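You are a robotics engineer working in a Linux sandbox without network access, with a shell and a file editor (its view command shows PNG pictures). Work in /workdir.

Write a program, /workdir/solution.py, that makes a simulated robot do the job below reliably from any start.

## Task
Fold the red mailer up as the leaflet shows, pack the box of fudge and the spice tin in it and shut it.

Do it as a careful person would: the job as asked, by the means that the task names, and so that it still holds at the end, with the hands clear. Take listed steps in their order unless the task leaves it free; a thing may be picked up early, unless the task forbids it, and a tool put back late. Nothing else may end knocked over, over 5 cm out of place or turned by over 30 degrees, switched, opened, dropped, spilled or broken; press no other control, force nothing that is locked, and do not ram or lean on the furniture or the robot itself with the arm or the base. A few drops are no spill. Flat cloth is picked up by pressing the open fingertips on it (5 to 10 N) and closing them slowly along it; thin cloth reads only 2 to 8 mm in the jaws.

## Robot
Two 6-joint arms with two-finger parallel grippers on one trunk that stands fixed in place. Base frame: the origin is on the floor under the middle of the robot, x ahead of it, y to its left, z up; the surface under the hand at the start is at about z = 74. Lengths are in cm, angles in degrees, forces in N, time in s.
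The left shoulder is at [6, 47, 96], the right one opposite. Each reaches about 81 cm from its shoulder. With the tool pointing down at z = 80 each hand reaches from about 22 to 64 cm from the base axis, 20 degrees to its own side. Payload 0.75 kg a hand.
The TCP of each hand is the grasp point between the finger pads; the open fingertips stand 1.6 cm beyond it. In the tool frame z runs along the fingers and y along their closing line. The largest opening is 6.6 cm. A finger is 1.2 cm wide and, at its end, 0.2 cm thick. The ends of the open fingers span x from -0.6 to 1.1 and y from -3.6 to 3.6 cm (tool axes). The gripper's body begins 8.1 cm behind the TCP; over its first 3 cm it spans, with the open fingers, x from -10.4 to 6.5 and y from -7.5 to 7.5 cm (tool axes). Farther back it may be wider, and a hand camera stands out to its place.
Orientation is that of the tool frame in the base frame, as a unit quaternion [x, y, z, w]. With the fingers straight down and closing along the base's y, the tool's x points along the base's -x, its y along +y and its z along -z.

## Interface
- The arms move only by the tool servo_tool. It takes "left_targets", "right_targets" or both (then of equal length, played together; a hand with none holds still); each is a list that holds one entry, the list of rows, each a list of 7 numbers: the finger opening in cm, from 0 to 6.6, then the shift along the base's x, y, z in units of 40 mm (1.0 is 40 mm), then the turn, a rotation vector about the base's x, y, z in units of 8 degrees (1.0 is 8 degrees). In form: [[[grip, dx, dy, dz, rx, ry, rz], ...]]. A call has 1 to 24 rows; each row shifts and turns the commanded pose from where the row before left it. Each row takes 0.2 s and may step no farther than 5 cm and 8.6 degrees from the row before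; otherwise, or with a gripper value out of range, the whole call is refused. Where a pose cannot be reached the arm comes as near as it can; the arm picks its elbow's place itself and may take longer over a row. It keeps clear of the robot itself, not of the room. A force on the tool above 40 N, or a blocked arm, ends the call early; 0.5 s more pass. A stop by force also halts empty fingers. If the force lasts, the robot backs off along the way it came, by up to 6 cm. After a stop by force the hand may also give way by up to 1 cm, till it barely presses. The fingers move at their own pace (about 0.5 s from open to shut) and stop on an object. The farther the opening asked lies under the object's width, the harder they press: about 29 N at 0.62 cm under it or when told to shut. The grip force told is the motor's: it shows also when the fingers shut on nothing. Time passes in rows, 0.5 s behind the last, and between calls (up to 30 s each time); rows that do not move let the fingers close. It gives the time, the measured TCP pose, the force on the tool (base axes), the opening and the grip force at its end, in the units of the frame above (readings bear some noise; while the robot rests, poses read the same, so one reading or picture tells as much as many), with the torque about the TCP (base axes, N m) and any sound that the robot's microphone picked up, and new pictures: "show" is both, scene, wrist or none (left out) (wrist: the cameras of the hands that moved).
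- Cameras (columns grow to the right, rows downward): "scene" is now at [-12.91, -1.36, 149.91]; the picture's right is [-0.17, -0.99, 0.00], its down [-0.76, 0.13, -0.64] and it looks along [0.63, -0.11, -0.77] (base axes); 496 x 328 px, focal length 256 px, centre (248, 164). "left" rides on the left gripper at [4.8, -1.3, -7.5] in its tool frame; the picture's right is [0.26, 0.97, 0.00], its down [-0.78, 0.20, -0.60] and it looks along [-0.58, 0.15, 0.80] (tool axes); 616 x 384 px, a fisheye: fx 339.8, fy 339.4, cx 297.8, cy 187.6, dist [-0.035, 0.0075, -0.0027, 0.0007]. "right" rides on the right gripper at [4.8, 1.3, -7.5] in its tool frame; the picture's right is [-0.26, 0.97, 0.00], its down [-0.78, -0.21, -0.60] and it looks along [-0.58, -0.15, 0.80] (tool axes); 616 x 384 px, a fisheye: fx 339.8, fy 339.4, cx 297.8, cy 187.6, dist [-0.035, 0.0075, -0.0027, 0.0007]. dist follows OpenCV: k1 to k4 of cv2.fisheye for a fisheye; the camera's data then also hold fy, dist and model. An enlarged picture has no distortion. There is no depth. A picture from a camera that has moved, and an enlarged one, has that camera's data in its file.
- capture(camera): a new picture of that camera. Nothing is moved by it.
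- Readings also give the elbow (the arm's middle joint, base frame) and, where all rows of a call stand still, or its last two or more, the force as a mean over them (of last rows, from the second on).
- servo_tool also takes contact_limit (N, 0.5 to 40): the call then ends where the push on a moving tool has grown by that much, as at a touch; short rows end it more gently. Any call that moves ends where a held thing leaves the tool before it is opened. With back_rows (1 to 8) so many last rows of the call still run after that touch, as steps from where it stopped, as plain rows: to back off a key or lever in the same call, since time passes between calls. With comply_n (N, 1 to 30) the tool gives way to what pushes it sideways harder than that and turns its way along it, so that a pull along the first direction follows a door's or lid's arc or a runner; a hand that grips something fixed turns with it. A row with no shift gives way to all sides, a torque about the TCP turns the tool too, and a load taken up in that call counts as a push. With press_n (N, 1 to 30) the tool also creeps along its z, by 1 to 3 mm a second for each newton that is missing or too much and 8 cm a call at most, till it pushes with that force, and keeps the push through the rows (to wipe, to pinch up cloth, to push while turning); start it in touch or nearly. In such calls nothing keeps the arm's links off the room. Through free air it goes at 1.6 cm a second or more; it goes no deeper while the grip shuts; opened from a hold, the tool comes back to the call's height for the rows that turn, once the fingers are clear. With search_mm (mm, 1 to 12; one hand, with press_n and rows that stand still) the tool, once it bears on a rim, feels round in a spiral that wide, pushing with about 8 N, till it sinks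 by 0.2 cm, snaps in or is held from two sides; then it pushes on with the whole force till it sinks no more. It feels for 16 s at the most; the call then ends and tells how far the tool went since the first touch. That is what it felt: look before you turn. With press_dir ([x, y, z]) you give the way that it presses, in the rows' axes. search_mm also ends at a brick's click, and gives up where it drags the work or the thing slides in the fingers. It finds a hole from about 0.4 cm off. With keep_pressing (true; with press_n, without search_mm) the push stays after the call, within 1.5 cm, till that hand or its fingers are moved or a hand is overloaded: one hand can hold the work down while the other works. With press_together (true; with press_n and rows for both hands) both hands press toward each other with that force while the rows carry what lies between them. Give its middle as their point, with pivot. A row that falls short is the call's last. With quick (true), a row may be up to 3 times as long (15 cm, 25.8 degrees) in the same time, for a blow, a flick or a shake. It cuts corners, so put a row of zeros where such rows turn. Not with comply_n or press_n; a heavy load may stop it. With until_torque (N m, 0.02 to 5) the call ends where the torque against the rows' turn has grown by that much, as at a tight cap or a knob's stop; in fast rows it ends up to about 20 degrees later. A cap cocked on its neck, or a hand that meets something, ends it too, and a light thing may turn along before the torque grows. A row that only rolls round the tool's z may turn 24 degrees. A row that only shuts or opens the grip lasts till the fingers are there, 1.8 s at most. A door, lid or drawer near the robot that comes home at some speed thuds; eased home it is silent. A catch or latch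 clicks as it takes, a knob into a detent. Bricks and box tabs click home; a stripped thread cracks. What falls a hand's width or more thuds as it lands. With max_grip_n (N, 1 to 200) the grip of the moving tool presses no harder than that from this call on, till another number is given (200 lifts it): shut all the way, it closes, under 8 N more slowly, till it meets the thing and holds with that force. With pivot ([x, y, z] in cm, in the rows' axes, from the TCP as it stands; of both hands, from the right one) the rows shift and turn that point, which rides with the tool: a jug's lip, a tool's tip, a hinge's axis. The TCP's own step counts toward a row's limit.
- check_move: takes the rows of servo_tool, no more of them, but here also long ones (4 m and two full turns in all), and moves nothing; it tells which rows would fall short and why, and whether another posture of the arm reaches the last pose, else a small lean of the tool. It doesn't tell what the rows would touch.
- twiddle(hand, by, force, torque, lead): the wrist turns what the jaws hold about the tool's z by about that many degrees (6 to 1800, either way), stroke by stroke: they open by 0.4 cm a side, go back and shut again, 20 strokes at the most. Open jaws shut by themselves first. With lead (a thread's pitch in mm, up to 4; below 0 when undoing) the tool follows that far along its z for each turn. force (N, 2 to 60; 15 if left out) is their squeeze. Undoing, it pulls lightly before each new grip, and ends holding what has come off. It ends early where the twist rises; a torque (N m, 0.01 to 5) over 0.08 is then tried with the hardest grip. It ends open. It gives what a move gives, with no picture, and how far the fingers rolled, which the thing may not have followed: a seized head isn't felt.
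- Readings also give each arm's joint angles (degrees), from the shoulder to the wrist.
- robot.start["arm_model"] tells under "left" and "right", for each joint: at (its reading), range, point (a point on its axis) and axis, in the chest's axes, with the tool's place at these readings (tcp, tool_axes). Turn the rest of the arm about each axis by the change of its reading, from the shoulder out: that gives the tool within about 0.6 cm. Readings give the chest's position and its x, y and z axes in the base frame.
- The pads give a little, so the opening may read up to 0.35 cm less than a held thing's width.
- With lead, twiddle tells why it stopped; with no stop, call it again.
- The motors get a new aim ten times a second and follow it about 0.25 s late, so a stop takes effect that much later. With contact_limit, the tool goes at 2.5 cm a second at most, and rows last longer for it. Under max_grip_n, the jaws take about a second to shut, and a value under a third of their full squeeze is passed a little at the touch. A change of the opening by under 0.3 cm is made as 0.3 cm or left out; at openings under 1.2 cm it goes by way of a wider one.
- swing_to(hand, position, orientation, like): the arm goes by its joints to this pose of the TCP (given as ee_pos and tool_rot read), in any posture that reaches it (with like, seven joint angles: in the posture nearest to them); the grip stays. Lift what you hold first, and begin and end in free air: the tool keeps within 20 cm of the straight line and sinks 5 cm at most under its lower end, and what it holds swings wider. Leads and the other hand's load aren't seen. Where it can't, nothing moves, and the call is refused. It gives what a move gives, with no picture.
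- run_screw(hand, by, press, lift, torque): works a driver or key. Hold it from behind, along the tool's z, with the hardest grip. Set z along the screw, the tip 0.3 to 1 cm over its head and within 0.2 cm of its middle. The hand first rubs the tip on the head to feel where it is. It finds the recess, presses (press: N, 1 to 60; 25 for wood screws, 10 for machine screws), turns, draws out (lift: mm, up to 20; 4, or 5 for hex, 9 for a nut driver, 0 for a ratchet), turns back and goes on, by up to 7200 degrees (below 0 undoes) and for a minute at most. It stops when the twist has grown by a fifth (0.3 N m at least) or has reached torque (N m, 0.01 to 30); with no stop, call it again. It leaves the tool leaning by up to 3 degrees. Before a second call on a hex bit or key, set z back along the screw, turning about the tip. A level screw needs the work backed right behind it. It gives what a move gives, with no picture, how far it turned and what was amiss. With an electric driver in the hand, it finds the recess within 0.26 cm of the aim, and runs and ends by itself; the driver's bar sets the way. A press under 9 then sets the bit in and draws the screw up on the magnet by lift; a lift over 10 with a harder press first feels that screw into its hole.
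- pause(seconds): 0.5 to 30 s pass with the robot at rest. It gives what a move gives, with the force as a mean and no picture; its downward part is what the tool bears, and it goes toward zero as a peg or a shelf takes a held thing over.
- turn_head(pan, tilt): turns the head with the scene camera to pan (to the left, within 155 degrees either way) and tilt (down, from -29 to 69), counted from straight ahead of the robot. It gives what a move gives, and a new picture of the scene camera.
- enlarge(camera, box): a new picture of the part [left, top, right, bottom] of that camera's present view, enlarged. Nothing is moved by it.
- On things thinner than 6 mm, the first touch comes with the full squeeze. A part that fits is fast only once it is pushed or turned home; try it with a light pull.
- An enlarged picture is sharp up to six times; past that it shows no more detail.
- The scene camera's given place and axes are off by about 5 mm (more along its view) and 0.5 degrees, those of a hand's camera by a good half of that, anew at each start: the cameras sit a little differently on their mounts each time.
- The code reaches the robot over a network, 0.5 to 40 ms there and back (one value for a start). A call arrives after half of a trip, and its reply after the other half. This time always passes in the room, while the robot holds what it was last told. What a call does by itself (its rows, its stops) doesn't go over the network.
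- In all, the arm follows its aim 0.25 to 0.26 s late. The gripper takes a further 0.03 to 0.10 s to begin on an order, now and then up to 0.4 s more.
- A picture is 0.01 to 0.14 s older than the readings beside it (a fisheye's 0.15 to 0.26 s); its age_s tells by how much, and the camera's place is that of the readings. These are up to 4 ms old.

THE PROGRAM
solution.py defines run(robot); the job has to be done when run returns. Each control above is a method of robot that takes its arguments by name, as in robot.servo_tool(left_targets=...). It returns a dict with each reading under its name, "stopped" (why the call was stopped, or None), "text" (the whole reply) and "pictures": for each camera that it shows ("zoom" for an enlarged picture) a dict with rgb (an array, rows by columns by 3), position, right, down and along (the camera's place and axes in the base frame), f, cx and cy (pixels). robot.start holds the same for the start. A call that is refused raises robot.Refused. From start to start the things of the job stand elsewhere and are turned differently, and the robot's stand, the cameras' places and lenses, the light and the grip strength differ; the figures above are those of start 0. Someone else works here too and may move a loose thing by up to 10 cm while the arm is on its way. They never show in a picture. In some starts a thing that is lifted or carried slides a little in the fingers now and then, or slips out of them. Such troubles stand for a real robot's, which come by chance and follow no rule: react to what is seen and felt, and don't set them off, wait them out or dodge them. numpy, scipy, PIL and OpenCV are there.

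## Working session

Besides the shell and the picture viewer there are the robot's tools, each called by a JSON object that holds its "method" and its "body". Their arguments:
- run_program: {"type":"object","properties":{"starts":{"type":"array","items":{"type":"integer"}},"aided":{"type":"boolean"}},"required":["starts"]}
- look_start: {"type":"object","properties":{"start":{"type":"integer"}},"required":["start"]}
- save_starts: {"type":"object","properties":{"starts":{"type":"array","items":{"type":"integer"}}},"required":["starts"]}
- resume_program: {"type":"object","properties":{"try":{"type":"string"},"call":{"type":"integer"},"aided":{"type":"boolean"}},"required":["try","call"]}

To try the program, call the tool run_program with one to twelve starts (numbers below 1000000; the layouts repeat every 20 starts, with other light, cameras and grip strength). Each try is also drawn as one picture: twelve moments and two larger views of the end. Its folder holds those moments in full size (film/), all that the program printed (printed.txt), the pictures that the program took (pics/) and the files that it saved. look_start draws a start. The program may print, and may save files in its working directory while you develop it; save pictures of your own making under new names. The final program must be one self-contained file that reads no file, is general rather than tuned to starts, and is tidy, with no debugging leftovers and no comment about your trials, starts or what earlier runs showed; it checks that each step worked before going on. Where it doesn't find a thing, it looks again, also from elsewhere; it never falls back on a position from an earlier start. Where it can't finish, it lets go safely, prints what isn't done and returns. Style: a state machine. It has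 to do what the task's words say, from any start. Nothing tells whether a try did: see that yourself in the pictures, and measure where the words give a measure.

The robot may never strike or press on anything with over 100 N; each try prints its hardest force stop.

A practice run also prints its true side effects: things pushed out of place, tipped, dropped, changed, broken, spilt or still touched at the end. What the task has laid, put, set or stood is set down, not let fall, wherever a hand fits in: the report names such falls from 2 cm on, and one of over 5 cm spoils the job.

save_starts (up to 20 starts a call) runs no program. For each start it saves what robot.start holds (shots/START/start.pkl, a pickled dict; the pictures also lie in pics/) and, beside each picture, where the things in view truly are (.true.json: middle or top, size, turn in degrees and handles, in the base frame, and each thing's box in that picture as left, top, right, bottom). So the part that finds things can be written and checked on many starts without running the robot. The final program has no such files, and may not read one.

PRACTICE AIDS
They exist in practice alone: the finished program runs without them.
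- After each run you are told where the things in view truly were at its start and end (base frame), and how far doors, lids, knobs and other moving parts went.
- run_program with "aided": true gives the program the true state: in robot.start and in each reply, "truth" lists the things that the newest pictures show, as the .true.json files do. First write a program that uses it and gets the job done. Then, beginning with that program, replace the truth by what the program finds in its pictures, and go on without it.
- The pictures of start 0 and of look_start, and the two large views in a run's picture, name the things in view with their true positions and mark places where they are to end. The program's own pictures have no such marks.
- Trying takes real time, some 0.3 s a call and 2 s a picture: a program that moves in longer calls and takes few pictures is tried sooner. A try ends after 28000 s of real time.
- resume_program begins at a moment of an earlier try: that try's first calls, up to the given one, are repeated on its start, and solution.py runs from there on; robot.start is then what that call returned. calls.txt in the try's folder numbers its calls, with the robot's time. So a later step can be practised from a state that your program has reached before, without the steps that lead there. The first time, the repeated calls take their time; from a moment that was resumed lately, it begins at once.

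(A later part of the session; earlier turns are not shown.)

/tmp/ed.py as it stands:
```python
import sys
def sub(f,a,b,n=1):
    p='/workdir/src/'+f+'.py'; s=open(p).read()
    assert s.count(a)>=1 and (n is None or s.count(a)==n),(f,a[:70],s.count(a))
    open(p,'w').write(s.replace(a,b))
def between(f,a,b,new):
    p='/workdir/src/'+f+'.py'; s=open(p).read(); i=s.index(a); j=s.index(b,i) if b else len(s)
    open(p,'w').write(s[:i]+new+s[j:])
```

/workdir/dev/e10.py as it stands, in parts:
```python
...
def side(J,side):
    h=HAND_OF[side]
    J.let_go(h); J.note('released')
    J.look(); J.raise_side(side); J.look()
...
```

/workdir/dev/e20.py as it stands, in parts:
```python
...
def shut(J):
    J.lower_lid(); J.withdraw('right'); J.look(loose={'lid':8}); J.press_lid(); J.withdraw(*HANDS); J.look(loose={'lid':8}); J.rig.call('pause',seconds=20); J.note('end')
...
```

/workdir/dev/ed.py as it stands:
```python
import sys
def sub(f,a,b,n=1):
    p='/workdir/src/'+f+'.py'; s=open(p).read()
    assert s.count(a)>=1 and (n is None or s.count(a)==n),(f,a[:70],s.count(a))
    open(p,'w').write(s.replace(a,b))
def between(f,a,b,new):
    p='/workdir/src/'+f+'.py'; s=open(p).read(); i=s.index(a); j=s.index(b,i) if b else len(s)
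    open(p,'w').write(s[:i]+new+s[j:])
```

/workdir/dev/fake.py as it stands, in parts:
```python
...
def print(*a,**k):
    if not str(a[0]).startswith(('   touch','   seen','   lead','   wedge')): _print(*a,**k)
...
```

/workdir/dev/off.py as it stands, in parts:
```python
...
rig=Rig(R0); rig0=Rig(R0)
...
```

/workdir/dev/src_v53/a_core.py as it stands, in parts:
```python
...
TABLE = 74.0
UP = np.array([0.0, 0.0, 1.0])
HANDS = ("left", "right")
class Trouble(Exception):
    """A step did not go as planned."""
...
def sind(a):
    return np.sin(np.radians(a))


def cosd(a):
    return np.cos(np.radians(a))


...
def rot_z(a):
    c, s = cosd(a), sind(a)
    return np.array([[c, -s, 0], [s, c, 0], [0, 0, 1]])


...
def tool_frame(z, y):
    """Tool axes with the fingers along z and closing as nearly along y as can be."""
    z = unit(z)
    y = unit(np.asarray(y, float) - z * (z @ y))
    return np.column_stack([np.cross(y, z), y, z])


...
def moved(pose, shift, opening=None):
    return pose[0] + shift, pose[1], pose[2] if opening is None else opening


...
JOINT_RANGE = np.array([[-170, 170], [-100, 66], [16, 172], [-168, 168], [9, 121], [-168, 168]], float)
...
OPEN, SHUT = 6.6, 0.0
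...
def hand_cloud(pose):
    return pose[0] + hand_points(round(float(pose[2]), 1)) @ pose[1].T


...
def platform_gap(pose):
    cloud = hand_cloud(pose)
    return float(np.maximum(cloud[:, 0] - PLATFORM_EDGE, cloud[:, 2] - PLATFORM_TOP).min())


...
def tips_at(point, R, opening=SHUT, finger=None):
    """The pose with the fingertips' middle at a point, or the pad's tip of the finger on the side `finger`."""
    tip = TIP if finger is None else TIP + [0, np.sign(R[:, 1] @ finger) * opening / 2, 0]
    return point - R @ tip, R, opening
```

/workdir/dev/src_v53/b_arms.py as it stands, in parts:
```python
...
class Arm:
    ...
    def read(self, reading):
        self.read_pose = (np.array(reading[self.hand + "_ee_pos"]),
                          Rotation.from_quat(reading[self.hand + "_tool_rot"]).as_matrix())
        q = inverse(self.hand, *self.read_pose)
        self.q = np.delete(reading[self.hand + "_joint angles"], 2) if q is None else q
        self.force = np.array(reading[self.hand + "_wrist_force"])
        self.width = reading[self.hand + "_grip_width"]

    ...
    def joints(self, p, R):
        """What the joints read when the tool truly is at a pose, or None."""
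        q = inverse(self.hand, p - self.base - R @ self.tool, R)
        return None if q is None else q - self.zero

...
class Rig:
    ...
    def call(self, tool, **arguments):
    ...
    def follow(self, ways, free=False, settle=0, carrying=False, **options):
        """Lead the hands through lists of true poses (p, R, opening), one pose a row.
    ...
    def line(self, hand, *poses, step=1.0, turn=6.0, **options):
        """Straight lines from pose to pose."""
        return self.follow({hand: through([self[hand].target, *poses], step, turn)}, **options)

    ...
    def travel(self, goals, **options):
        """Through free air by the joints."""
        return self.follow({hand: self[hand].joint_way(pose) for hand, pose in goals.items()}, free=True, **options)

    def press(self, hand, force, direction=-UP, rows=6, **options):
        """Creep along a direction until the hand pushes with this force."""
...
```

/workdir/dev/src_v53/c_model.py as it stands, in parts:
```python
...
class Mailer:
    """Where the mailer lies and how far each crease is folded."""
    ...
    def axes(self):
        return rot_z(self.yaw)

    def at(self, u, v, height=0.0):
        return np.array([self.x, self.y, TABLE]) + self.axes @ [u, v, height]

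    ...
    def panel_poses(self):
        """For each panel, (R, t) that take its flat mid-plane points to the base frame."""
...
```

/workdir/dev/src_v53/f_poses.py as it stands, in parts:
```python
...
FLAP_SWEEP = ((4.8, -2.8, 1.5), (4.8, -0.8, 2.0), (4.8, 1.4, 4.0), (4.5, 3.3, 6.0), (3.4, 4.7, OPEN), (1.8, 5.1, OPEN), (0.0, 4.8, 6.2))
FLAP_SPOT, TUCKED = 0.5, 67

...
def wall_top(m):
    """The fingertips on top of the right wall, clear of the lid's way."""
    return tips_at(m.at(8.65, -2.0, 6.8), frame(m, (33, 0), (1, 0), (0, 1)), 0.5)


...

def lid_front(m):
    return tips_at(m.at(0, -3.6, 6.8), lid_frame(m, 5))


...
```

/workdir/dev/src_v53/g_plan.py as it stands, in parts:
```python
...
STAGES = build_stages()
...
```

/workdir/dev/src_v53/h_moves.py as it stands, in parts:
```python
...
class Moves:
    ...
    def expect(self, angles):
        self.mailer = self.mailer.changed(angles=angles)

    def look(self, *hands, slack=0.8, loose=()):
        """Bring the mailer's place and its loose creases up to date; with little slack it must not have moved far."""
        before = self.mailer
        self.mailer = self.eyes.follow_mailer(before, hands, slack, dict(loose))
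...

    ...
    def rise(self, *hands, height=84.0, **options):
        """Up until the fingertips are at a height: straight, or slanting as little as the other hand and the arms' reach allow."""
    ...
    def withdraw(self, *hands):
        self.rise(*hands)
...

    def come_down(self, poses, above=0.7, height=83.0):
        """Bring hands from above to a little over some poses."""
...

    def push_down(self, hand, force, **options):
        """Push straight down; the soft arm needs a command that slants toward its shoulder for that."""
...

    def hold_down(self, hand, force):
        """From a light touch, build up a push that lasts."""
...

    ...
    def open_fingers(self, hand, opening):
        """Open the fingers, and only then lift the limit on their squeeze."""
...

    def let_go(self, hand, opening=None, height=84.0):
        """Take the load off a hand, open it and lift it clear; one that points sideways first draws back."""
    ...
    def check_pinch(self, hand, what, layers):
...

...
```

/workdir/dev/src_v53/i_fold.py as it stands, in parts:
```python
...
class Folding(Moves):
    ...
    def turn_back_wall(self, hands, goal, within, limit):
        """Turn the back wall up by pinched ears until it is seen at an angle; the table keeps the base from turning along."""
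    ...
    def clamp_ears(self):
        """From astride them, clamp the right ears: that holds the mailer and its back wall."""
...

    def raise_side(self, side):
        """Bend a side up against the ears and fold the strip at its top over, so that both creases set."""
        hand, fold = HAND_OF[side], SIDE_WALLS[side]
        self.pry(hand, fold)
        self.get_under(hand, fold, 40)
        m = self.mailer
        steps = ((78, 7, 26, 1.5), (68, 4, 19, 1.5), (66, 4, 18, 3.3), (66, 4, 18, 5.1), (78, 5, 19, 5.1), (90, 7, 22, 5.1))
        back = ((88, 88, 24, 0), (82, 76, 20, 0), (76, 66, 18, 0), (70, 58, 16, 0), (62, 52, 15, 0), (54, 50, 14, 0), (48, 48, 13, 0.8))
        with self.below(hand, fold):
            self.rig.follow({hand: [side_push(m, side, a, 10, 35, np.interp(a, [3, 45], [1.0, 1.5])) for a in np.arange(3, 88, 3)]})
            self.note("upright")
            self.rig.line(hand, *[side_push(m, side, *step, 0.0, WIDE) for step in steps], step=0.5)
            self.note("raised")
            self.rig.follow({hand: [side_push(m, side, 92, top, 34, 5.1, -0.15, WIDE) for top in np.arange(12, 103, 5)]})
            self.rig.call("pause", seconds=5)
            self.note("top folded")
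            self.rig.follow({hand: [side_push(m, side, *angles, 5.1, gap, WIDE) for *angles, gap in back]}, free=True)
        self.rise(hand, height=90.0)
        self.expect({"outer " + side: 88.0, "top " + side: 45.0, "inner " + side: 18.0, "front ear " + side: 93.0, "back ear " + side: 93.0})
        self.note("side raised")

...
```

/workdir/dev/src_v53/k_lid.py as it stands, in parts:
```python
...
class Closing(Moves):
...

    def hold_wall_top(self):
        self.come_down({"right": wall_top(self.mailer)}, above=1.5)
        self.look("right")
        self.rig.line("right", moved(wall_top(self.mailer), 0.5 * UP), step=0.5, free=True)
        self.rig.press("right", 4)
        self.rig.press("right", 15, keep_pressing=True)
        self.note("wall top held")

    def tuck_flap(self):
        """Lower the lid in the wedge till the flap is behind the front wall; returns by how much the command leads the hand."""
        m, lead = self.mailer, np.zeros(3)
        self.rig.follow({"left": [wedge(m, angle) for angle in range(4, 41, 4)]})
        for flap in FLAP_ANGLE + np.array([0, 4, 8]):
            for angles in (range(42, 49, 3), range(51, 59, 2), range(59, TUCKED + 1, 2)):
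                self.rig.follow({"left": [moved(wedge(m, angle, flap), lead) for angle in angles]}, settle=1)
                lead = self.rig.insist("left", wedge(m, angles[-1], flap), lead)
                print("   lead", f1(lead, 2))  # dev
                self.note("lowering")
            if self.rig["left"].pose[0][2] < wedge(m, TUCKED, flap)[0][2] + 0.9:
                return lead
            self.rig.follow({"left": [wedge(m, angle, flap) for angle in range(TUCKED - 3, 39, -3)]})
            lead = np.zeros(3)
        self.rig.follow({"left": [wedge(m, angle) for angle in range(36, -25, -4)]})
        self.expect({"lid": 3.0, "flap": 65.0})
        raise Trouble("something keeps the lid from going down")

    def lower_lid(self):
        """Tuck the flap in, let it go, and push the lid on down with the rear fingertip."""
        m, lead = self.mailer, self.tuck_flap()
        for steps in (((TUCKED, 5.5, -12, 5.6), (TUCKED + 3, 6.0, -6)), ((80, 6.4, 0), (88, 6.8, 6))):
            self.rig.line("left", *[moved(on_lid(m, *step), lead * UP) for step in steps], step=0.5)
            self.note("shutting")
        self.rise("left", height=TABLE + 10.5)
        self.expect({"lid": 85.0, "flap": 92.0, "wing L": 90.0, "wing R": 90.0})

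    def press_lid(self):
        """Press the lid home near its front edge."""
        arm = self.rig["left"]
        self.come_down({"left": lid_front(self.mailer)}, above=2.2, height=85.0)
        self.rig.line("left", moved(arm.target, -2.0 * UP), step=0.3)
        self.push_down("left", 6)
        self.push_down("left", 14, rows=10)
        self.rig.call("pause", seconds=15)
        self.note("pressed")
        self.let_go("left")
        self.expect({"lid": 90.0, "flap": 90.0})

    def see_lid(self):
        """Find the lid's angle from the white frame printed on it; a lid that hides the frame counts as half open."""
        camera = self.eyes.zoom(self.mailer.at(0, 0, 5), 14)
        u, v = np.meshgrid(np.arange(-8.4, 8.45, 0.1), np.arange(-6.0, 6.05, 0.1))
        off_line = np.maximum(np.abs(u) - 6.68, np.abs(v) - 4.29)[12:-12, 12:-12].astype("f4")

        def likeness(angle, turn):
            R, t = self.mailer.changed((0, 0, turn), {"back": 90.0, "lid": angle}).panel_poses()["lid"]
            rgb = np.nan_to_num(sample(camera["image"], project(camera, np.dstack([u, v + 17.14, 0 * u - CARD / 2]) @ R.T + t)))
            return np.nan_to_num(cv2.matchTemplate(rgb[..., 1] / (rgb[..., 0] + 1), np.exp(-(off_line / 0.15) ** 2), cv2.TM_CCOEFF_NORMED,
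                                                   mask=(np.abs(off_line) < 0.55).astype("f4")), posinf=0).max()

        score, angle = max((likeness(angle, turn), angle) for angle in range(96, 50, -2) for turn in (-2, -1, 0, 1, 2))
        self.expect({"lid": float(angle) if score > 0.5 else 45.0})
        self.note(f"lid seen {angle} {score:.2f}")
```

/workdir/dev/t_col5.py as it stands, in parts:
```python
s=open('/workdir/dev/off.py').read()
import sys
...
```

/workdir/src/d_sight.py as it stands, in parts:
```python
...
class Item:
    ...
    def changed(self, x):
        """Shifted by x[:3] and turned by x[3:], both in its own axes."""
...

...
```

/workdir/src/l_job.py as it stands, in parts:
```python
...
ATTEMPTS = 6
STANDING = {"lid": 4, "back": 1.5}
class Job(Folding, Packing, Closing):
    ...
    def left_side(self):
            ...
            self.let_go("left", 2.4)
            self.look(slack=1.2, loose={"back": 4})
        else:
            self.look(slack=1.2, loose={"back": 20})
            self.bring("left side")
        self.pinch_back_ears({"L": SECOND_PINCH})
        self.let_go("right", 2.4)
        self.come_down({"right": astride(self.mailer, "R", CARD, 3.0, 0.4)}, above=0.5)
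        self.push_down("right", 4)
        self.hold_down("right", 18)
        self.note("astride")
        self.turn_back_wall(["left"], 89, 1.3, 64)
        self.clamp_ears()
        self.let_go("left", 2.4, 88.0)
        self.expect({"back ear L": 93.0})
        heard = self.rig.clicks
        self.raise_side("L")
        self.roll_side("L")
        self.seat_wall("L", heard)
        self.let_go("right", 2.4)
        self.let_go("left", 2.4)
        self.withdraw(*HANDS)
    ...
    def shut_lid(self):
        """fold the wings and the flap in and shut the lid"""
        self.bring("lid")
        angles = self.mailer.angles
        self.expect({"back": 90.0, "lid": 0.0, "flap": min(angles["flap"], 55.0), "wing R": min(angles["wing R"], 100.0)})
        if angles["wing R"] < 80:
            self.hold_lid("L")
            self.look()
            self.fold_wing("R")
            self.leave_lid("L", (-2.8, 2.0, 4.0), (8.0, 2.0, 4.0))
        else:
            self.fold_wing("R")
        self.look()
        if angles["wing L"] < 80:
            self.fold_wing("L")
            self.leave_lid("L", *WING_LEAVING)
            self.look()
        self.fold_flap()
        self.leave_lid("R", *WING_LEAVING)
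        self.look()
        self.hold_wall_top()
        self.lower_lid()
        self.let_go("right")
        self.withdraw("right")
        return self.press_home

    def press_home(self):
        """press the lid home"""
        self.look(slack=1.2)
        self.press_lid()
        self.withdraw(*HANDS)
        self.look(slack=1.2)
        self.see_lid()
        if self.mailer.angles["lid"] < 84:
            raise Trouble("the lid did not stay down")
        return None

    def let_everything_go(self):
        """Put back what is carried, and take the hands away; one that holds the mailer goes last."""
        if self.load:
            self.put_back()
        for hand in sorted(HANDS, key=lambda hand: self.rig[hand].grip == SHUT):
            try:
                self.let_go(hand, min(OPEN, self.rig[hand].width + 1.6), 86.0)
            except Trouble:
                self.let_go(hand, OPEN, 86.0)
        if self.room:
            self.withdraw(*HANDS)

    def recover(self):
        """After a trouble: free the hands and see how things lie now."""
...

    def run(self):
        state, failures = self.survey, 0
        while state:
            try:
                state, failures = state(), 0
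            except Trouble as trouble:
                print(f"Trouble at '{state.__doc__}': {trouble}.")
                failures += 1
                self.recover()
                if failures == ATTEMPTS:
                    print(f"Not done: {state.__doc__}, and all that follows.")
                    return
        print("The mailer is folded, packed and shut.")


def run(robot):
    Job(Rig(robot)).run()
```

```bash
cd /workdir && grep -n -B8 -A6 "keeps the lid" runs/050_start111/log.txt | sed 's/ e([^)]*)//g' | cut -c1-260 | head -40; sed -n 140,224p src/a_core.py
```

```text
328-   [servo_tool t=1087.3 rows=10] l tips=[35.14  0.18 84.73] F=[-1.1  1.5  1.1] g=3.89 
329-      >> stopped in row 7 (left hand): the held thing left the tool; the commanded pose is now the measured one
330-   lead (0.04 0.65 -1.10)
331-lowering t=1092.6 | l (35.52 0.07 10.97) F(-2 -5 6) g3.70 || dge=(38.3, 4.9, 75.2, -7.0, 0) || tin=(37.4, -2.4, 75.2, -113.0, 0) || M=(37.7, 0.9, 74.1, -98.0, 0) | flap 110.6 | lid 54.5 | wing R 107.8
332-   lead (0.04 0.65 -1.10)
333-lowering t=1094.8 | l (35.57 0.29 10.08) F(-2 -1 8) g4.16 || dge=(38.4, 4.9, 75.2, -7.0, 0) | flap 111.7 | lid 58.6
334-   lead (0.04 0.65 -1.10)
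335-lowering t=1096.8 | l (35.85 0.32 8.71) F(-6 6 9) g5.14 | lid 65.7
336:Trouble at 'fold the wings and the flap in and shut the lid': something keeps the lid from going down.
337-   at shut_lid > lower_lid > tuck_flap
338-trouble t=1099.3 | l (36.05 0.05 12.38) F(-5 4 2) g3.57 | flap 108.9 | lid 47.7 | wing R 104.7
339-   poor fit [141] (0.37)
340-   poor fit [141] (0.37)
341-   look  39.00 2.06 81.5 moved 1.95 1.30 177.9 n=[158] mis=0.02  ERR -0.10 0.06 179.5 flap 119/65.4, wing L 94/91.3, wing R 102/103.2 || dge=(39.5, 5.9, 75.2, -7.0, 0) || tin=(38.5, -1.4, 75.2, -113.0, 0) || M=(39.1, 2.0, 74.1, -98.0, 0) | flap 65.4 | inne
342-#### MARK shut_lid t 1118.4 call 657 wall 3153 cpu 25 (39.0 2.1 81.5)


def inverse(hand, p, R):
    """Joint angles for a pose (elbow up, wrist bent forward), or None if it is too far."""
    s = MIRROR[hand]
    w = p - WRIST_TO_TCP * R[:, 2] - SHOULDER[hand]
    a, d = np.linalg.norm(UPPER_ARM), np.linalg.norm(w)
    if not 10.0 < d < a + FOREARM - 0.01:
        return None
    waist = np.degrees(np.arctan2(w[1], w[0]))
    rise = np.degrees(np.arcsin(w[2] / d))
    upper = rise + np.degrees(np.arccos((a * a + d * d - FOREARM**2) / (2 * a * d)))
    fore = rise - np.degrees(np.arccos((FOREARM**2 + d * d - a * a) / (2 * FOREARM * d)))
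    shoulder = np.degrees(np.arctan2(UPPER_ARM[2], UPPER_ARM[0])) - upper
    W = (rot_z(waist) @ rot_y(-fore)).T @ R @ FLANGE.T
    wrist = np.degrees([np.arctan2(W[1, 0], -W[2, 0]), np.arccos(np.clip(W[0, 0], -1, 1)), np.arctan2(W[0, 1], W[0, 2])])
    return np.array([s * waist, shoulder, 90 - fore - shoulder, s * wrist[0], wrist[1], s * wrist[2]])


def joint_margin(q):
    """Degrees left to the nearest end of the joints' working ranges."""
    return -99.0 if q is None else float(min((q - JOINT_RANGE[:, 0]).min(), (JOINT_RANGE[:, 1] - q).min()))


# --------------------------------------------------------------------------
# The shape of a hand, for keeping clear
# --------------------------------------------------------------------------
OPEN, SHUT = 6.6, 0.0
TIP = np.array([0.25, 0.0, 1.6])
PLATFORM_EDGE, PLATFORM_TOP = 17.0, 83.3


def hand_boxes(opening):
    """(low corner, high corner) of the boxes that make up a hand, in tool axes."""
    boxes = [((-2.3, -7.5, -10.2), (2.3, 7.5, -7.6)), ((-12.0, -2.4, -13.5), (-2.3, 2.4, -8.6)),
             ((2.3, -2.6, -10.0), (6.5, 2.6, -7.0)), ((-3.0, -3.0, -23.0), (3.0, 3.0, -10.2))]
    for low, high, half, thick in ((0.4, 1.6, 0.8, 0.45), (-1.4, 0.4, 1.3, 1.05), (-3.2, -1.4, 1.9, 1.7), (-7.6, -3.2, 2.6, 2.3)):
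        boxes.append(((0.25 - half, opening / 2, low), (0.25 + half, opening / 2 + thick, high)))
        boxes.append(((0.25 - half, -opening / 2 - thick, low), (0.25 + half, -opening / 2, high)))
    return np.array(boxes)


@lru_cache(maxsize=None)
def hand_points(opening):
    """Points along the edges of a hand's boxes."""
    points = []
    for low, high in hand_boxes(opening):
        grid = np.stack(np.meshgrid(*[np.linspace(a, b, 2 + int((b - a) / 2.2)) for a, b in zip(low, high)]), -1).reshape(-1, 3)
        points.append(grid[((grid == low) | (grid == high)).sum(1) >= 2])
    return np.concatenate(points)


def hand_cloud(pose):
    return pose[0] + hand_points(round(float(pose[2]), 1)) @ pose[1].T


def distance_to_hand(points, pose):
    """Distance of the nearest of some points from a hand at (p, R, opening); below 0 inside it."""
    boxes = hand_boxes(pose[2])
    local = ((points - pose[0]) @ pose[1])[:, None]
    gap = np.maximum(boxes[:, 0] - local, local - boxes[:, 1])
    return float((np.linalg.norm(np.maximum(gap, 0), axis=-1) + np.minimum(gap.max(-1), 0)).min())


def hands_gap(a, b):
    return min(distance_to_hand(hand_cloud(a), b), distance_to_hand(hand_cloud(b), a))


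def platform_gap(pose):
    cloud = hand_cloud(pose)
    return float(np.maximum(cloud[:, 0] - PLATFORM_EDGE, cloud[:, 2] - PLATFORM_TOP).min())


def hand_frame(lean, closing, camera):
    """Tool axes for a hand that leans by the level vector `lean` (degrees), its fisheye on the side `camera`."""
    angle = np.linalg.norm(lean)
    R = tool_frame(-UP * cosd(angle) - np.asarray(lean) / max(angle, 1e-9) * sind(angle), closing)
    return R if R[:, 0] @ camera > 0 else R @ rot_z(180)


def tips_at(point, R, opening=SHUT, finger=None):
    """The pose with the fingertips' middle at a point, or the pad's tip of the finger on the side `finger`."""
    tip = TIP if finger is None else TIP + [0, np.sign(R[:, 1] @ finger) * opening / 2, 0]
    return point - R @ tip, R, opening
```

```bash
cd /workdir && cat > dev/t_flap.py <<'E'
exec(open('/workdir/dev/off.py').read())
box=STAGES['lid'].angles
def flap_pinch(m,lid,flap,depth,opening,swing,cam,tilt=0):
    R,t=m.changed(angles={'lid':lid,'flap':flap}).panel_poses()['flap']
    z=R[:,0]*cosd(swing)-R[:,1]*sind(swing)
    tool=tool_frame(z,R[:,2])
    if (tool[:,0]@R[:,1])*cam<0: tool=tool@rot_z(180)
    return tips_at(R@[depth-7.25,26.3,0]+t,tool,opening)
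places=[(36,9,-97),(36,7,-101),(36,14,-86),(35,8,-105),(38,13,-90),(34,7,-104),(32,8,-102),(33,6,-98),(36,6,-108)]
for cam in (1,-1):
  for swing in (-20,-10,0,10,20,30):
    o=''
    for p in places:
        m=Mailer(*p,box); worst=[]
        for lid,flap,d in ((56,54,-3),(56,54,2.5),(46,77,-3),(46,77,2.5),(20,85,2.5),(0,90,2.5),(-30,95,2.5),(0,75,-3)):
            pose=flap_pinch(m,lid,flap,d,2.6,swing,cam); q=rig['left'].joints(*pose[:2])
            if q is None: worst.append((-99,'ik')); continue
            mg=np.minimum(q-JOINT_RANGE[:,0],JOINT_RANGE[:,1]-q)
            worst+=[(mg.min()/4,f'j{mg.argmin()}@{lid}'),(platform_gap(pose)-0.6,f'p@{lid}'),(hand_cloud(pose)[:,2].min()-TABLE-0.5,f't@{lid}')]
        w=min(worst); o+=f' {w[0]:5.1f}{w[1]:7s}'
    print(cam,swing,o)
print(JOINT_RANGE)
E
python3 dev/t_flap.py
```

```text
1 -20    3.1j1@-30    2.1j1@-30    4.0t@56      1.9j1@-30    3.9j1@-30    2.3j1@-30    3.5j1@-30    3.6j1@-30    0.4j1@-30 
1 -10    3.5t@56      3.5t@56      3.5t@56      3.5t@56      3.5t@56      3.5t@56      3.5t@56      3.5t@56      2.5j1@-30 
1 0    2.9t@56      2.9t@56      2.9t@56      2.9t@56      2.9t@56      2.9t@56      2.9t@56      2.9t@56      2.9t@56   
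1 10    2.2t@56      2.2t@56      1.5p@56      2.2t@56      2.2t@56      2.2t@56      2.2p@56      2.1p@56      2.2t@56   
1 20    1.6t@56      1.6t@56     -1.5p@56      1.6t@56      1.6t@56      1.6t@56      0.5p@56      0.3p@56      1.6t@56   
1 30   -0.2p@56      0.8t@46     -4.1p@56      0.8t@46     -0.9p@56      0.8t@46     -1.1p@56     -2.1p@56      0.8t@46   
-1 -20    2.1j5@-30    0.9j5@-30    1.4p@56      0.6j5@-30    3.2j5@-30    1.1j5@-30    2.6j5@-30    2.7j5@-30   -1.2j5@-30 
-1 -10    3.1j5@-30    2.0j5@-30   -0.0p@56      1.7j5@-30    2.9p@56      2.2j5@-30    0.8p@56      0.5p@56      0.3j5@-30 
-1 0    1.1p@56      2.3p@56     -2.1p@56      2.6t@46      1.1p@56      1.3p@56     -0.8p@56     -1.1p@56      1.5j5@-30 
-1 10   -0.9p@56      0.4p@56     -3.7p@56      0.6p@56     -1.2p@56     -0.7p@56     -2.7p@56     -3.0p@56      1.3t@46   
-1 20   -2.5p@56     -1.8p@56     -5.2p@56     -1.4p@56     -2.5p@56     -2.3p@56     -4.4p@56     -4.7p@56      0.2t@46   
-1 30   -4.2p@56     -3.2p@56     -6.0p@56     -3.1p@56     -3.9p@56     -4.2p@56     -5.9p@56     -6.0p@56     -1.6p@56   
[[-170.  170.]
 [-100.   66.]
 [  16.  172.]
 [-168.  168.]
 [   9.  121.]
 [-168.  168.]]
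```

```bash
cd /workdir && grep -n "^def " src/d_sight.py src/d_calib.py; sed -n '/^def mismatch/,/^def find_mailer/p;/^def scan/,/^def /p' src/d_sight.py src/d_calib.py | head -90; ls runs/053_start152/pics | tail -40; grep -n "enlarge" runs/053_start152/calls.txt | tail -16 | cut -c1-120
```

```text
src/d_sight.py:11:def is_even(view):
src/d_sight.py:17:def is_cream(rgb):
src/d_sight.py:21:def is_blue(rgb):
src/d_sight.py:25:def shade(rgb):
src/d_sight.py:31:def top_view(camera, height=0.0):
src/d_sight.py:38:def stamp(outlines, yaw, radius):
src/d_sight.py:48:def grown(cells, by):
src/d_sight.py:53:def overlap(cells, shape):
src/d_sight.py:58:def best_place(yaws, scores):
src/d_sight.py:65:def find_mailer(camera, mailer, turn):
src/d_sight.py:81:def table_gains(picture, blank):
src/d_sight.py:135:def disc(point, radius):
src/d_sight.py:139:def find_item(camera, goods, region):
src/d_sight.py:165:def fit_item(camera, item, doubt):
src/d_sight.py:190:def footprint(outlines):
src/d_calib.py:5:def project(camera, points):
src/d_calib.py:18:def shifted(camera, x):
src/d_calib.py:25:def in_axes(camera, p, R):
src/d_calib.py:30:def sample(image, xy):
src/d_calib.py:35:def is_red(rgb):
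src/d_calib.py:39:def tints(rgb):
src/d_calib.py:45:def is_green(rgb):
src/d_calib.py:50:def is_hand(rgb):
src/d_calib.py:54:def is_backdrop(rgb):
src/d_calib.py:58:def redness(rgb):
src/d_calib.py:62:def smoothed(picture, gains=1.0):
src/d_calib.py:68:def find_edges(camera, points, tangents, outward, reach, inside, outside, measure=None):
src/d_calib.py:91:def fit_to_edges(camera, rim, reaches, doubt, *colours):
src/d_calib.py:104:def finger_rim():
src/d_calib.py:117:def find_mount(hand, views):
src/d_calib.py:125:def fit_to_blank(camera, blank, reaches=(45, 40, 30, 20, 12, 8, 5, 4, 4), doubt=(3, 3, 3, 6, 6, 6)):
src/d_calib.py:130:def camera_change(camera, other):
src/d_calib.py:136:def calibrate(rig, views, blank):
src/d_calib.py:167:def track(mailer, cameras, doubts, slack, loose):
src/d_calib.py:200:def covered(mailer, camera):
src/d_calib.py:211:def best_match(options, cameras, cost=lambda m: 0):
src/d_calib.py:217:def scan(mailer, cameras, name, span):
src/d_calib.py:224:def mismatch(mailer, camera):
def scan(mailer, cameras, name, span):
    """The mailer with one crease at its best angle within a span."""
    angles = mailer.angles[name] + np.arange(-span, span + 1, 2.5)
    return best_match([mailer.changed(angles={name: angle}) for angle in angles[angles > -4]], cameras,
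                      lambda m: 3 * abs(m.angles[name] - mailer.angles[name]))


def mismatch(mailer, camera):
def mismatch(mailer, camera):
    """The share of the mailer's expected picture in which the table is seen instead."""
    mask = covered(mailer, camera) > 0
    red, green = is_red(camera["image"])[mask].sum(), is_green(camera["image"])[mask].sum()
    return green / (red + green + 1)
662_zoom.json
662_zoom.png
673_zoom.json
673_zoom.png
677_right.json
677_right.png
678_zoom.json
678_zoom.png
701_zoom.json
701_zoom.png
713_zoom.json
713_zoom.png
714_zoom.json
714_zoom.png
719_zoom.json
719_zoom.png
721_zoom.json
721_zoom.png
733_zoom.json
733_zoom.png
734_zoom.json
734_zoom.png
739_zoom.json
739_zoom.png
741_zoom.json
741_zoom.png
752_zoom.json
752_zoom.png
753_zoom.json
753_zoom.png
758_zoom.json
758_zoom.png
760_zoom.json
760_zoom.png
772_zoom.json
772_zoom.png
773_zoom.json
773_zoom.png
778_zoom.json
778_zoom.png
648:648 1101.1 s enlarge
659:659 1131.9 s enlarge
660:660 1131.9 s enlarge
665:665 1137.0 s enlarge
667:667 1138.1 s enlarge
678:678 1169.4 s enlarge
679:679 1169.5 s enlarge
684:684 1174.6 s enlarge
686:686 1175.8 s enlarge
697:697 1207.1 s enlarge
698:698 1207.2 s enlarge
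703:703 1212.3 s enlarge
705:705 1213.5 s enlarge
716:716 1244.8 s enlarge
717:717 1244.9 s enlarge
722:722 1250.0 s enlarge
```

```bash
cd /workdir && sed -n 165,228p src/d_calib.py; python3 dev/mont.py /tmp/m.png 2 0.8 runs/053_start152/pics/701_zoom.png runs/053_start152/pics/713_zoom.png runs/053_start152/pics/714_zoom.png $(ls runs/053_start153/pics/*zoom.png | tail -1)
```

```text
def track(mailer, cameras, doubts, slack, loose):
    """Fit the mailer's silhouette to some pictures.

    doubts: how far each camera may be off; slack: how far the mailer may have moved (cm);
    loose: how far some creases may be off. Returns the mailer, each camera's shift and its count of fitting edge points.
    """
    names, first = list(loose), 3 + len(loose)
    doubt = np.concatenate([[slack, slack, 5 * slack], list(loose.values()), *doubts])

    def state(y):
        return (mailer.changed(y[:3], {name: mailer.angles[name] + d for name, d in zip(names, y[3:])}),
                [shifted(camera, shift) for camera, shift in zip(cameras, y[first:].reshape(-1, 6))])

    def misfit(y):
        m, seen = state(y)
        return np.concatenate([((project(camera, m.edges(camera["position"], which)[0]) - edge) * across).sum(1) / blur
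                               for camera, (which, edge, across) in zip(seen, matches)])

    x = np.zeros(len(doubt))
    for reach in [r for r in (2.4, 1.8, 1.3, 0.9, 0.6, 0.4, 0.25, 0.15, 0.15) if r <= max(0.6, 1.5 * slack)]:
        m, seen = state(x)
        matches, blur = [], max(1.0, 4 * reach)
        for camera in seen:
            which = m.silhouette(camera["position"])
            rim = m.edges(camera["position"], which)
            pixels = reach * camera["f"] / np.percentile(np.linalg.norm(rim[0] - camera["position"], axis=1), 25)
            found, edge, across = find_edges(camera, *rim, int(np.clip(pixels, 3, 45)), is_red, is_backdrop, redness)
            matches.append((which[found], edge, across))
        x, _, errors = robust_fit(misfit, x, doubt, (1.5,))
    errors = np.split(np.abs(errors), np.cumsum([len(match[0]) for match in matches]))
    return state(x)[0], x[first:].reshape(-1, 6), [int((e < 1.5).sum()) for e in errors[:-1]]


def covered(mailer, camera):
    """Which pixels of a picture the mailer would fill."""
    mask, points = np.zeros(camera["image"].shape[:2], np.uint8), mailer.edges(camera["position"])[0]
    pixels = np.round(4 * np.clip(project(camera, points), -2000, 3000)).astype(np.int32)
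    ahead = (points - camera["position"]) @ camera["along"] > 0.5
    for k in range(len(PANELS)):
        if (ahead & (EDGE_PANEL == k)).sum() > 2:
            cv2.fillPoly(mask, [pixels[ahead & (EDGE_PANEL == k)]], 1, shift=2)
    return mask


def best_match(options, cameras, cost=lambda m: 0):
    """The one of some mailers that best fills the red of some pictures."""
    votes = [is_red(camera["image"]) * 1.0 - is_backdrop(camera["image"]) for camera in cameras]
    return max(options, key=lambda m: sum(vote[covered(m, camera) > 0].sum() for vote, camera in zip(votes, cameras)) - cost(m))


def scan(mailer, cameras, name, span):
    """The mailer with one crease at its best angle within a span."""
    angles = mailer.angles[name] + np.arange(-span, span + 1, 2.5)
    return best_match([mailer.changed(angles={name: angle}) for angle in angles[angles > -4]], cameras,
                      lambda m: 3 * abs(m.angles[name] - mailer.angles[name]))


def mismatch(mailer, camera):
    """The share of the mailer's expected picture in which the table is seen instead."""
    mask = covered(mailer, camera) > 0
    red, green = is_red(camera["image"])[mask].sum(), is_green(camera["image"])[mask].sum()
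    return green / (red + green + 1)
```

View /tmp/m.png

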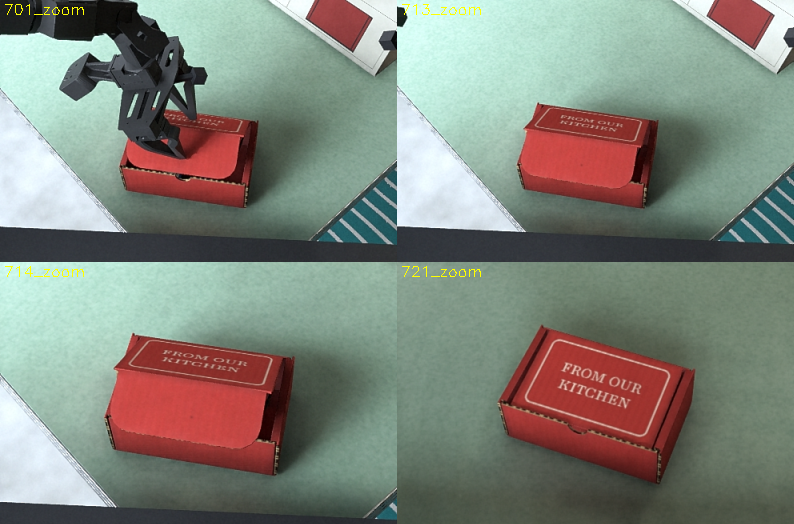

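```bash
cd /workdir && rm -rf dev/src_v54a && cp -r src dev/src_v54a && python3 - <<'E'
exec(open('/workdir/dev/ed.py').read())
# poses
sub('f_poses','''def lid_front(m):''','''def flap_pinch(m, lid, flap, depth, opening):
    """The flap's left edge some way between the fingers of a hand that comes level from that side."""
    R, t = m.changed(angles={"lid": lid, "flap": flap}).panel_poses()["flap"]
    tool = tool_frame(R[:, 0] * cosd(6) + R[:, 1] * sind(6), R[:, 2])
    return tips_at(R @ [depth - 7.1, 26.6, 0] + t, tool if tool[:, 0] @ R[:, 1] > 0 else tool @ rot_z(180), opening)


def lid_front(m):''')
sub('f_poses','m.at(8.65, -2.0, 6.8)','m.at(8.7, -2.0, 6.8)')
# lid
between('k_lid','    def hold_wall_top(self):','    def tuck_flap(self):','''    def hold_wall_top(self):
        self.come_down({"right": moved(wall_top(self.mailer), 0.8 * self.mailer.axes[:, 0])}, above=1.5)
        self.look("right")
        self.rig.line("right", moved(wall_top(self.mailer), 1.2 * UP), moved(wall_top(self.mailer), 0.5 * UP), step=0.5, free=True)
        self.rig.press("right", 4)
        self.rig.press("right", 15, keep_pressing=True)
        self.note("wall top held")

    def leave_wall_top(self):
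        arm = self.rig["right"]
        self.push_down("right", 3)
        self.rig.line("right", moved(arm.pose, -4 * arm.pose[1][:, 2]), step=0.8, free=True)

''')
sub('k_lid','''            self.note("shutting")
        self.rise("left", height=TABLE + 10.5)
''','''            self.note("shutting")
        self.leave_wall_top()
        self.note("shutting")
        self.rise("left", height=TABLE + 10.5)
''')
sub('k_lid','''    def press_lid(self):''','''    def bend_lid_back(self):
        """Pinch the flap of a half-open lid, and bend the lid so far back that it stays upright."""
        m, lid = self.mailer, self.mailer.angles["lid"]
        flap = np.interp(lid, [46, 56], [72, 54])
        self.expect({"flap": flap})
        self.hold_wall_top()
        self.travel({"left": flap_pinch(m, lid, flap, -4.5, 3.4)})
        self.rig.line("left", flap_pinch(m, lid, flap, 2.2, 3.4), step=0.8, free=True)
        self.note("flap astride")
        self.rig.line("left", flap_pinch(m, lid, flap, 2.2, SHUT), settle=4, max_grip_n=200)
        self.note("flap pinched")
        self.check_pinch("left", "the flap", 1)
        self.rig.follow({"left": [flap_pinch(m, *angles, 2.2, SHUT) for angles in np.linspace((lid, flap), (-32, 80), 24)]})
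        self.rig.call("pause", seconds=5)
        self.note("bent back")
        self.rig.follow({"left": [flap_pinch(m, *angles, 2.2, SHUT) for angles in np.linspace((-32, 80), (0, 62), 10)]})
        self.rig.line("left", flap_pinch(m, 0, 62, 2.2, 2.6), flap_pinch(m, 0, 62, -4.5, 2.6), step=0.8, free=True)
        self.expect({"lid": 0.0, "flap": 62.0})
        self.leave_wall_top()
        self.note("reopened")

    def press_lid(self):''')
sub('k_lid','''        """Find the lid's angle from the white frame printed on it; a lid that hides the frame counts as half open."""
''','''        """The lid's angle by the white frame printed on it, or None where that is not seen."""
        self.look(slack=1.2)
''')
sub('k_lid','range(96, 50, -2)','range(96, 42, -2)')
sub('k_lid','''        self.expect({"lid": float(angle) if score > 0.5 else 45.0})
        self.note(f"lid seen {angle} {score:.2f}")''','''        self.note(f"lid seen {angle} {score:.2f}")
        if score < 0.5:
            return None
        self.expect({"lid": float(angle)})
        return angle''')
# job
sub('l_job','''        self.lower_lid()
        self.let_go("right")
        self.withdraw("right")
        return self.press_home
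''','''        self.lower_lid()
        self.withdraw(*HANDS)
        return self.press_home
''')
between('l_job','    def press_home(self):','    def let_everything_go(self):','''    def press_home(self):
        """press the lid home"""
        if (self.see_lid() or 90) < FLAP_IN:
            return self.open_lid
        self.press_lid()
        self.withdraw(*HANDS)
        if (self.see_lid() or 0) < 84:
            raise Trouble("the lid did not stay down")
        return None

    def open_lid(self):
        """tuck in the flap, which came out again"""
        if (self.see_lid() or 90) < FLAP_IN:
            self.bend_lid_back()
            self.withdraw(*HANDS)
            self.look(slack=1.2, loose=STANDING)
            return self.shut_lid
        return self.press_home

''')
between('l_job','    def run(self):','def run(robot):','''    def run(self):
        state, visits = self.survey, Counter()
        while state:
            visits[state] += 1
            if visits[state] > ATTEMPTS:
                print(f"Not done: {state.__doc__}, and all that follows.")
                return
            try:
                state = state()
            except Trouble as trouble:
                print(f"Trouble at '{state.__doc__}': {trouble}.")
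                self.recover()
        print("The mailer is folded, packed and shut.")


''')
sub('f_poses','FLAP_SPOT, TUCKED = 0.5, 67','FLAP_SPOT, FLAP_IN, TUCKED = 0.5, 62, 67')
# back wall
sub('l_job','''        self.push_down("right", 4)
        self.hold_down("right", 18)
        self.note("astride")
        self.turn_back_wall(["left"], 89, 1.3, 64)
        self.clamp_ears()
''','''        self.stand_back_wall()
''')
sub('i_fold','''    def raise_side(self, side):''','''    def stand_back_wall(self):
        """Turn the back wall upright and clamp it there; leaning inward, it would be in the way of the side's top strip."""
        for goal in (88.3, 87.5, 86.5):
            self.push_down("right", 4)
            self.hold_down("right", 18)
            self.note("astride")
            self.turn_back_wall(["left"], goal, 1.3, 64)
            self.clamp_ears()
            self.look(loose={"back": 3})
            if self.mailer.angles["back"] < 90.8:
                return
            self.push_down("right", 3)
            self.open_fingers("right", 1.5)
        raise Trouble("the back wall leans inward")

    def raise_side(self, side):''')
E
head -20 src/a_core.py; cat dev/fk.sh; sed -n 1,60p dev/fake.py
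```

```text
import re
from collections import namedtuple
from contextlib import contextmanager
from functools import lru_cache

import cv2
import numpy as np
from scipy.spatial.distance import cdist
from scipy.spatial.transform import Rotation

# --------------------------------------------------------------------------
# Geometry (cm and degrees throughout)
# --------------------------------------------------------------------------
TABLE = 74.0
UP = np.array([0.0, 0.0, 1.0])
HANDS = ("left", "right")


class Trouble(Exception):
    """A step did not go as planned."""
#!/bin/bash
# fk.sh A B: fake runs in two processes
cd /workdir
OMP_NUM_THREADS=1 timeout 560 python3 dev/fake.py "$1" > /tmp/fa.txt 2>&1 &
OMP_NUM_THREADS=1 timeout 560 python3 dev/fake.py "$2" > /tmp/fb.txt 2>&1
wait; cat /tmp/fa.txt /tmp/fb.txt | cut -c1-200
# kinematic stand-in for the robot, to catch program, reach and clearance errors offline
exec(open('/workdir/dev/t_room.py').read().split("if __name__")[0])
import traceback
V=len(sys.argv)>2
class Fake:
    def __init__(s,start):
        s.start=start; s.t=0; s.r={k:v for k,v in s.start.items() if k!='pictures'}; s.n=0
        s.pose={h:(np.array(s.r[h+'_ee_pos']),Rotation.from_quat(s.r[h+'_tool_rot']).as_matrix()) for h in HANDS}
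        s.reset()
    def reset(s): s.mingap=9; s.minplat=9; s.minroom=9; s.minjoint=99; s.near={}; s.hi=[]; s.edge=0
    def reply(s):
        for h in HANDS: s.r[h+'_ee_pos']=list(s.pose[h][0]); s.r[h+'_tool_rot']=list(Rotation.from_matrix(s.pose[h][1]).as_quat())
        s.n+=1; return {**s.r,'t':round(s.t,1),'stopped':None,'text':''}
    def servo_tool(s,left_targets=None,right_targets=None,**kw):
        T={'left':left_targets,'right':right_targets}; n=len((left_targets or right_targets)[0]); assert n<=24
        for k in range(n):
            for h in HANDS:
                if T[h]:
                    r=np.array(T[h][0][k]); assert np.linalg.norm(r[1:4])*4<5 and np.linalg.norm(r[4:])*8<8.6 and 0<=r[0]<=6.6,r
                    s.pose[h]=(s.pose[h][0]+4*r[1:4],from_rotvec(8*r[4:])@s.pose[h][1]); s.r[h+'_grip_width']=r[0]
                    if kw.get('press_n') and k==0:
                        p,R=s.pose[h]; z=(p+R@TIP)[2]-TABLE-CARD-0.5*abs(R[2,0])-(r[0]/2+0.1)*abs(R[2,1])
                        if 0<z<1.5: s.pose[h]=(p-z*UP,R)
            P=[(*s.pose[h],s.r[h+'_grip_width']) for h in HANDS]; s.mingap=min(s.mingap,hands_gap(*P)); s.minplat=min(s.minplat,*map(platform_gap,P))
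            s.minjoint=min(s.minjoint,*[joint_margin(inverse(h,*s.pose[h])) for h in HANDS])
            if J.room: s.minroom=min(s.minroom,*[J.room.gap(hand_cloud(p)) for p in P])
            if J.load: c=P[HANDS.index(J.load.hand)][0]+P[HANDS.index(J.load.hand)][1]@J.load.held.p; s.hi.append(c[2]-TABLE-0.95); s.edge+=J.room.past_edge(c)>-1
            for h,p in zip(HANDS,P):
                for it in J.items.values():
                    if T[h]:
                        d=distance_to_hand(it.points,p)
                        if d<0.3: s.near[h[0]+':'+it.goods.name]=round(min(d,s.near.get(h[0]+':'+it.goods.name,9)),1)
                if V and T[h] and J.mailer:
                    for nm,(R,t) in J.mailer.panel_poses().items():
                        if R[2,2]<0.9:
                            d=distance_to_hand(PANEL_GRID[nm]@R.T+t,p)-CARD/2
                            if d<0.4: s.near[h[0]+':'+nm]=round(min(d,s.near.get(h[0]+':'+nm,9)),1)
        s.t+=0.2*n+0.5; return s.reply()
    def pause(s,seconds): s.t+=seconds; return s.reply()
STICTION[:]=0
sag=lambda h,q: np.zeros(6)
_print=print
def print(*a,**k):
    if not str(a[0]).startswith(('   touch','   seen','   lead','   wedge')): _print(*a,**k)
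def fnote(self,tag=''):
    bad=fake.mingap<0.5 or fake.minplat<0.9 or fake.minroom<0.3 or fake.minjoint<2 or fake.near
    if tag=='set down': print('   carry rows',len(fake.hi),'high',sum(h>4.9 for h in fake.hi),'max',round(max(fake.hi),1),'edge',fake.edge,''.join(str(int(min(h,9))) for h in fake.hi[::2]))
    if V or bad: print('  ',tag,'t',round(fake.t),'gap',round(fake.mingap,1),'plat',round(fake.minplat,1),'room',round(fake.minroom,1),'joint',round(fake.minjoint),fake.near or '',f1([self.mailer.x,self.mailer.y,self.mailer.yaw]))
    fake.reset()
    if tag=='dragged': self.rig.clicks+=1
    if tag=='sliding': global SL; SL+=1
    if tag=='drawn': L=sys._getframe(1).f_locals; I=L['item']; WORLD[I.goods]=Item(I.goods,I.p+(L['way'][-1][0]+L['way'][-1][1]@TIP-L['way'][0][0]-L['way'][0][1]@TIP),I.R); print('   drawn',L['hand'],f1(I.p),f1(WORLD[I.goods].p))
    if tag=='transferred': L=sys._getframe(1).f_locals; WORLD[L['spot'].goods]=L['spot']
Moves.note=fnote
def flift(self,hand,fold,last,force):
    first=max(0,edge_angle(self.mailer,fold))
    self.rig.line(hand,*[finger_at(self.mailer,fold,a,0,min(1.2,fold.length*sind(first)-0.3)*(first>0)+0.3*(first==0)*-1) for a in np.linspace(first,last,4)]); self.note('lifted'); return True
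Folding.lift_edge=flift
def flook(self,*a,**k): global LOOKS; LOOKS+=1+len(a)
Moves.look=flook
```

```bash
cd /workdir && python3 - <<'E'
exec(open('/workdir/dev/ed.py').read())
sub('a_core','from collections import namedtuple','from collections import Counter, namedtuple')
sub('i_fold','(88.3, 87.5, 86.5)','(88.6, 87.6, 86.6)')
sub('i_fold','goal, 1.3, 64)','goal, 1.0, 64)')
E
sed -n 60,100p dev/fake.py; cat dev/build.sh; grep -n NUM dev/aid.py
```

```text
Moves.look=flook
Moves.check_pinch=lambda *a: None
Packing.sight_from=lambda s,h,i,r: i
Packing.holds=lambda *a: True
Packing.see_load=lambda s: None
Packing.find_goods=lambda s: s.search([g for g in PACKED if g not in s.items and g not in s.packed]) if any(g not in s.items and g not in s.packed for g in PACKED) else None
def fsearch(self,wanted):
    self.rig.travel(ASIDE)
    for g in wanted: self.items[g]=WORLD[g]
Packing.search=fsearch
Eyes.turn_head=lambda s,*a: cam
Eyes.scene=lambda s: cam
Eyes.calibrate=lambda s,b,a: b
_rec=Job.recover
def frec(self):
    tb=sys.exc_info()[2]
    while tb.tb_next: tb=tb.tb_next
    L=tb.tb_frame.f_locals
    if 0:
        print('   route',L['hand'],'need',f1(L['need']),*[f1(p[0])+f1(self.rig[L['hand']].joints(*p[:2]),0) for p in (L['start'],L['goal'])])
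        for p in L['way']: print('     ',f1(p[0]),f1(p[1][:,0]),f1([hands_gap(p,L['other']),platform_gap(p),self.mailer.clearance([p]),self.room.gap(hand_cloud(p))]))
    print('   at',' > '.join(f'{f.name}' for f in traceback.extract_tb(sys.exc_info()[2])[1:])); raise StopIteration
Job.recover=frec
Eyes.hand=lambda s,h: None
Packing.seen_in_box=lambda *a: True
Closing.see_lid=lambda s: None
best_match=lambda o,c: o[0]
for n in eval(sys.argv[1]):
    S,cam,m,items,room=start_room(n); WORLD={i.goods:i for i in items}; fake=Fake(S); J=Job(Rig(fake)); LOOKS=SL=0; t0=time.time()
    print('== layout',n,f1([m.x,m.y,m.yaw]))
    try: J.run()
    except StopIteration: pass
    print('   t',round(fake.t),'calls',fake.n,'pics',LOOKS,'slides',SL,'cpu',round(time.time()-t0),flush=True)
#!/bin/bash
cd /workdir; cat src/[a-y]_*.py dev/aid.py dev/aid2.py "$@" dev/watchdog.py > solution.py; python3 -m py_compile solution.py && echo built
5:NUM=int(os.getcwd().split('start')[-1].split('_')[0]) if 'start' in os.getcwd() else 0
```

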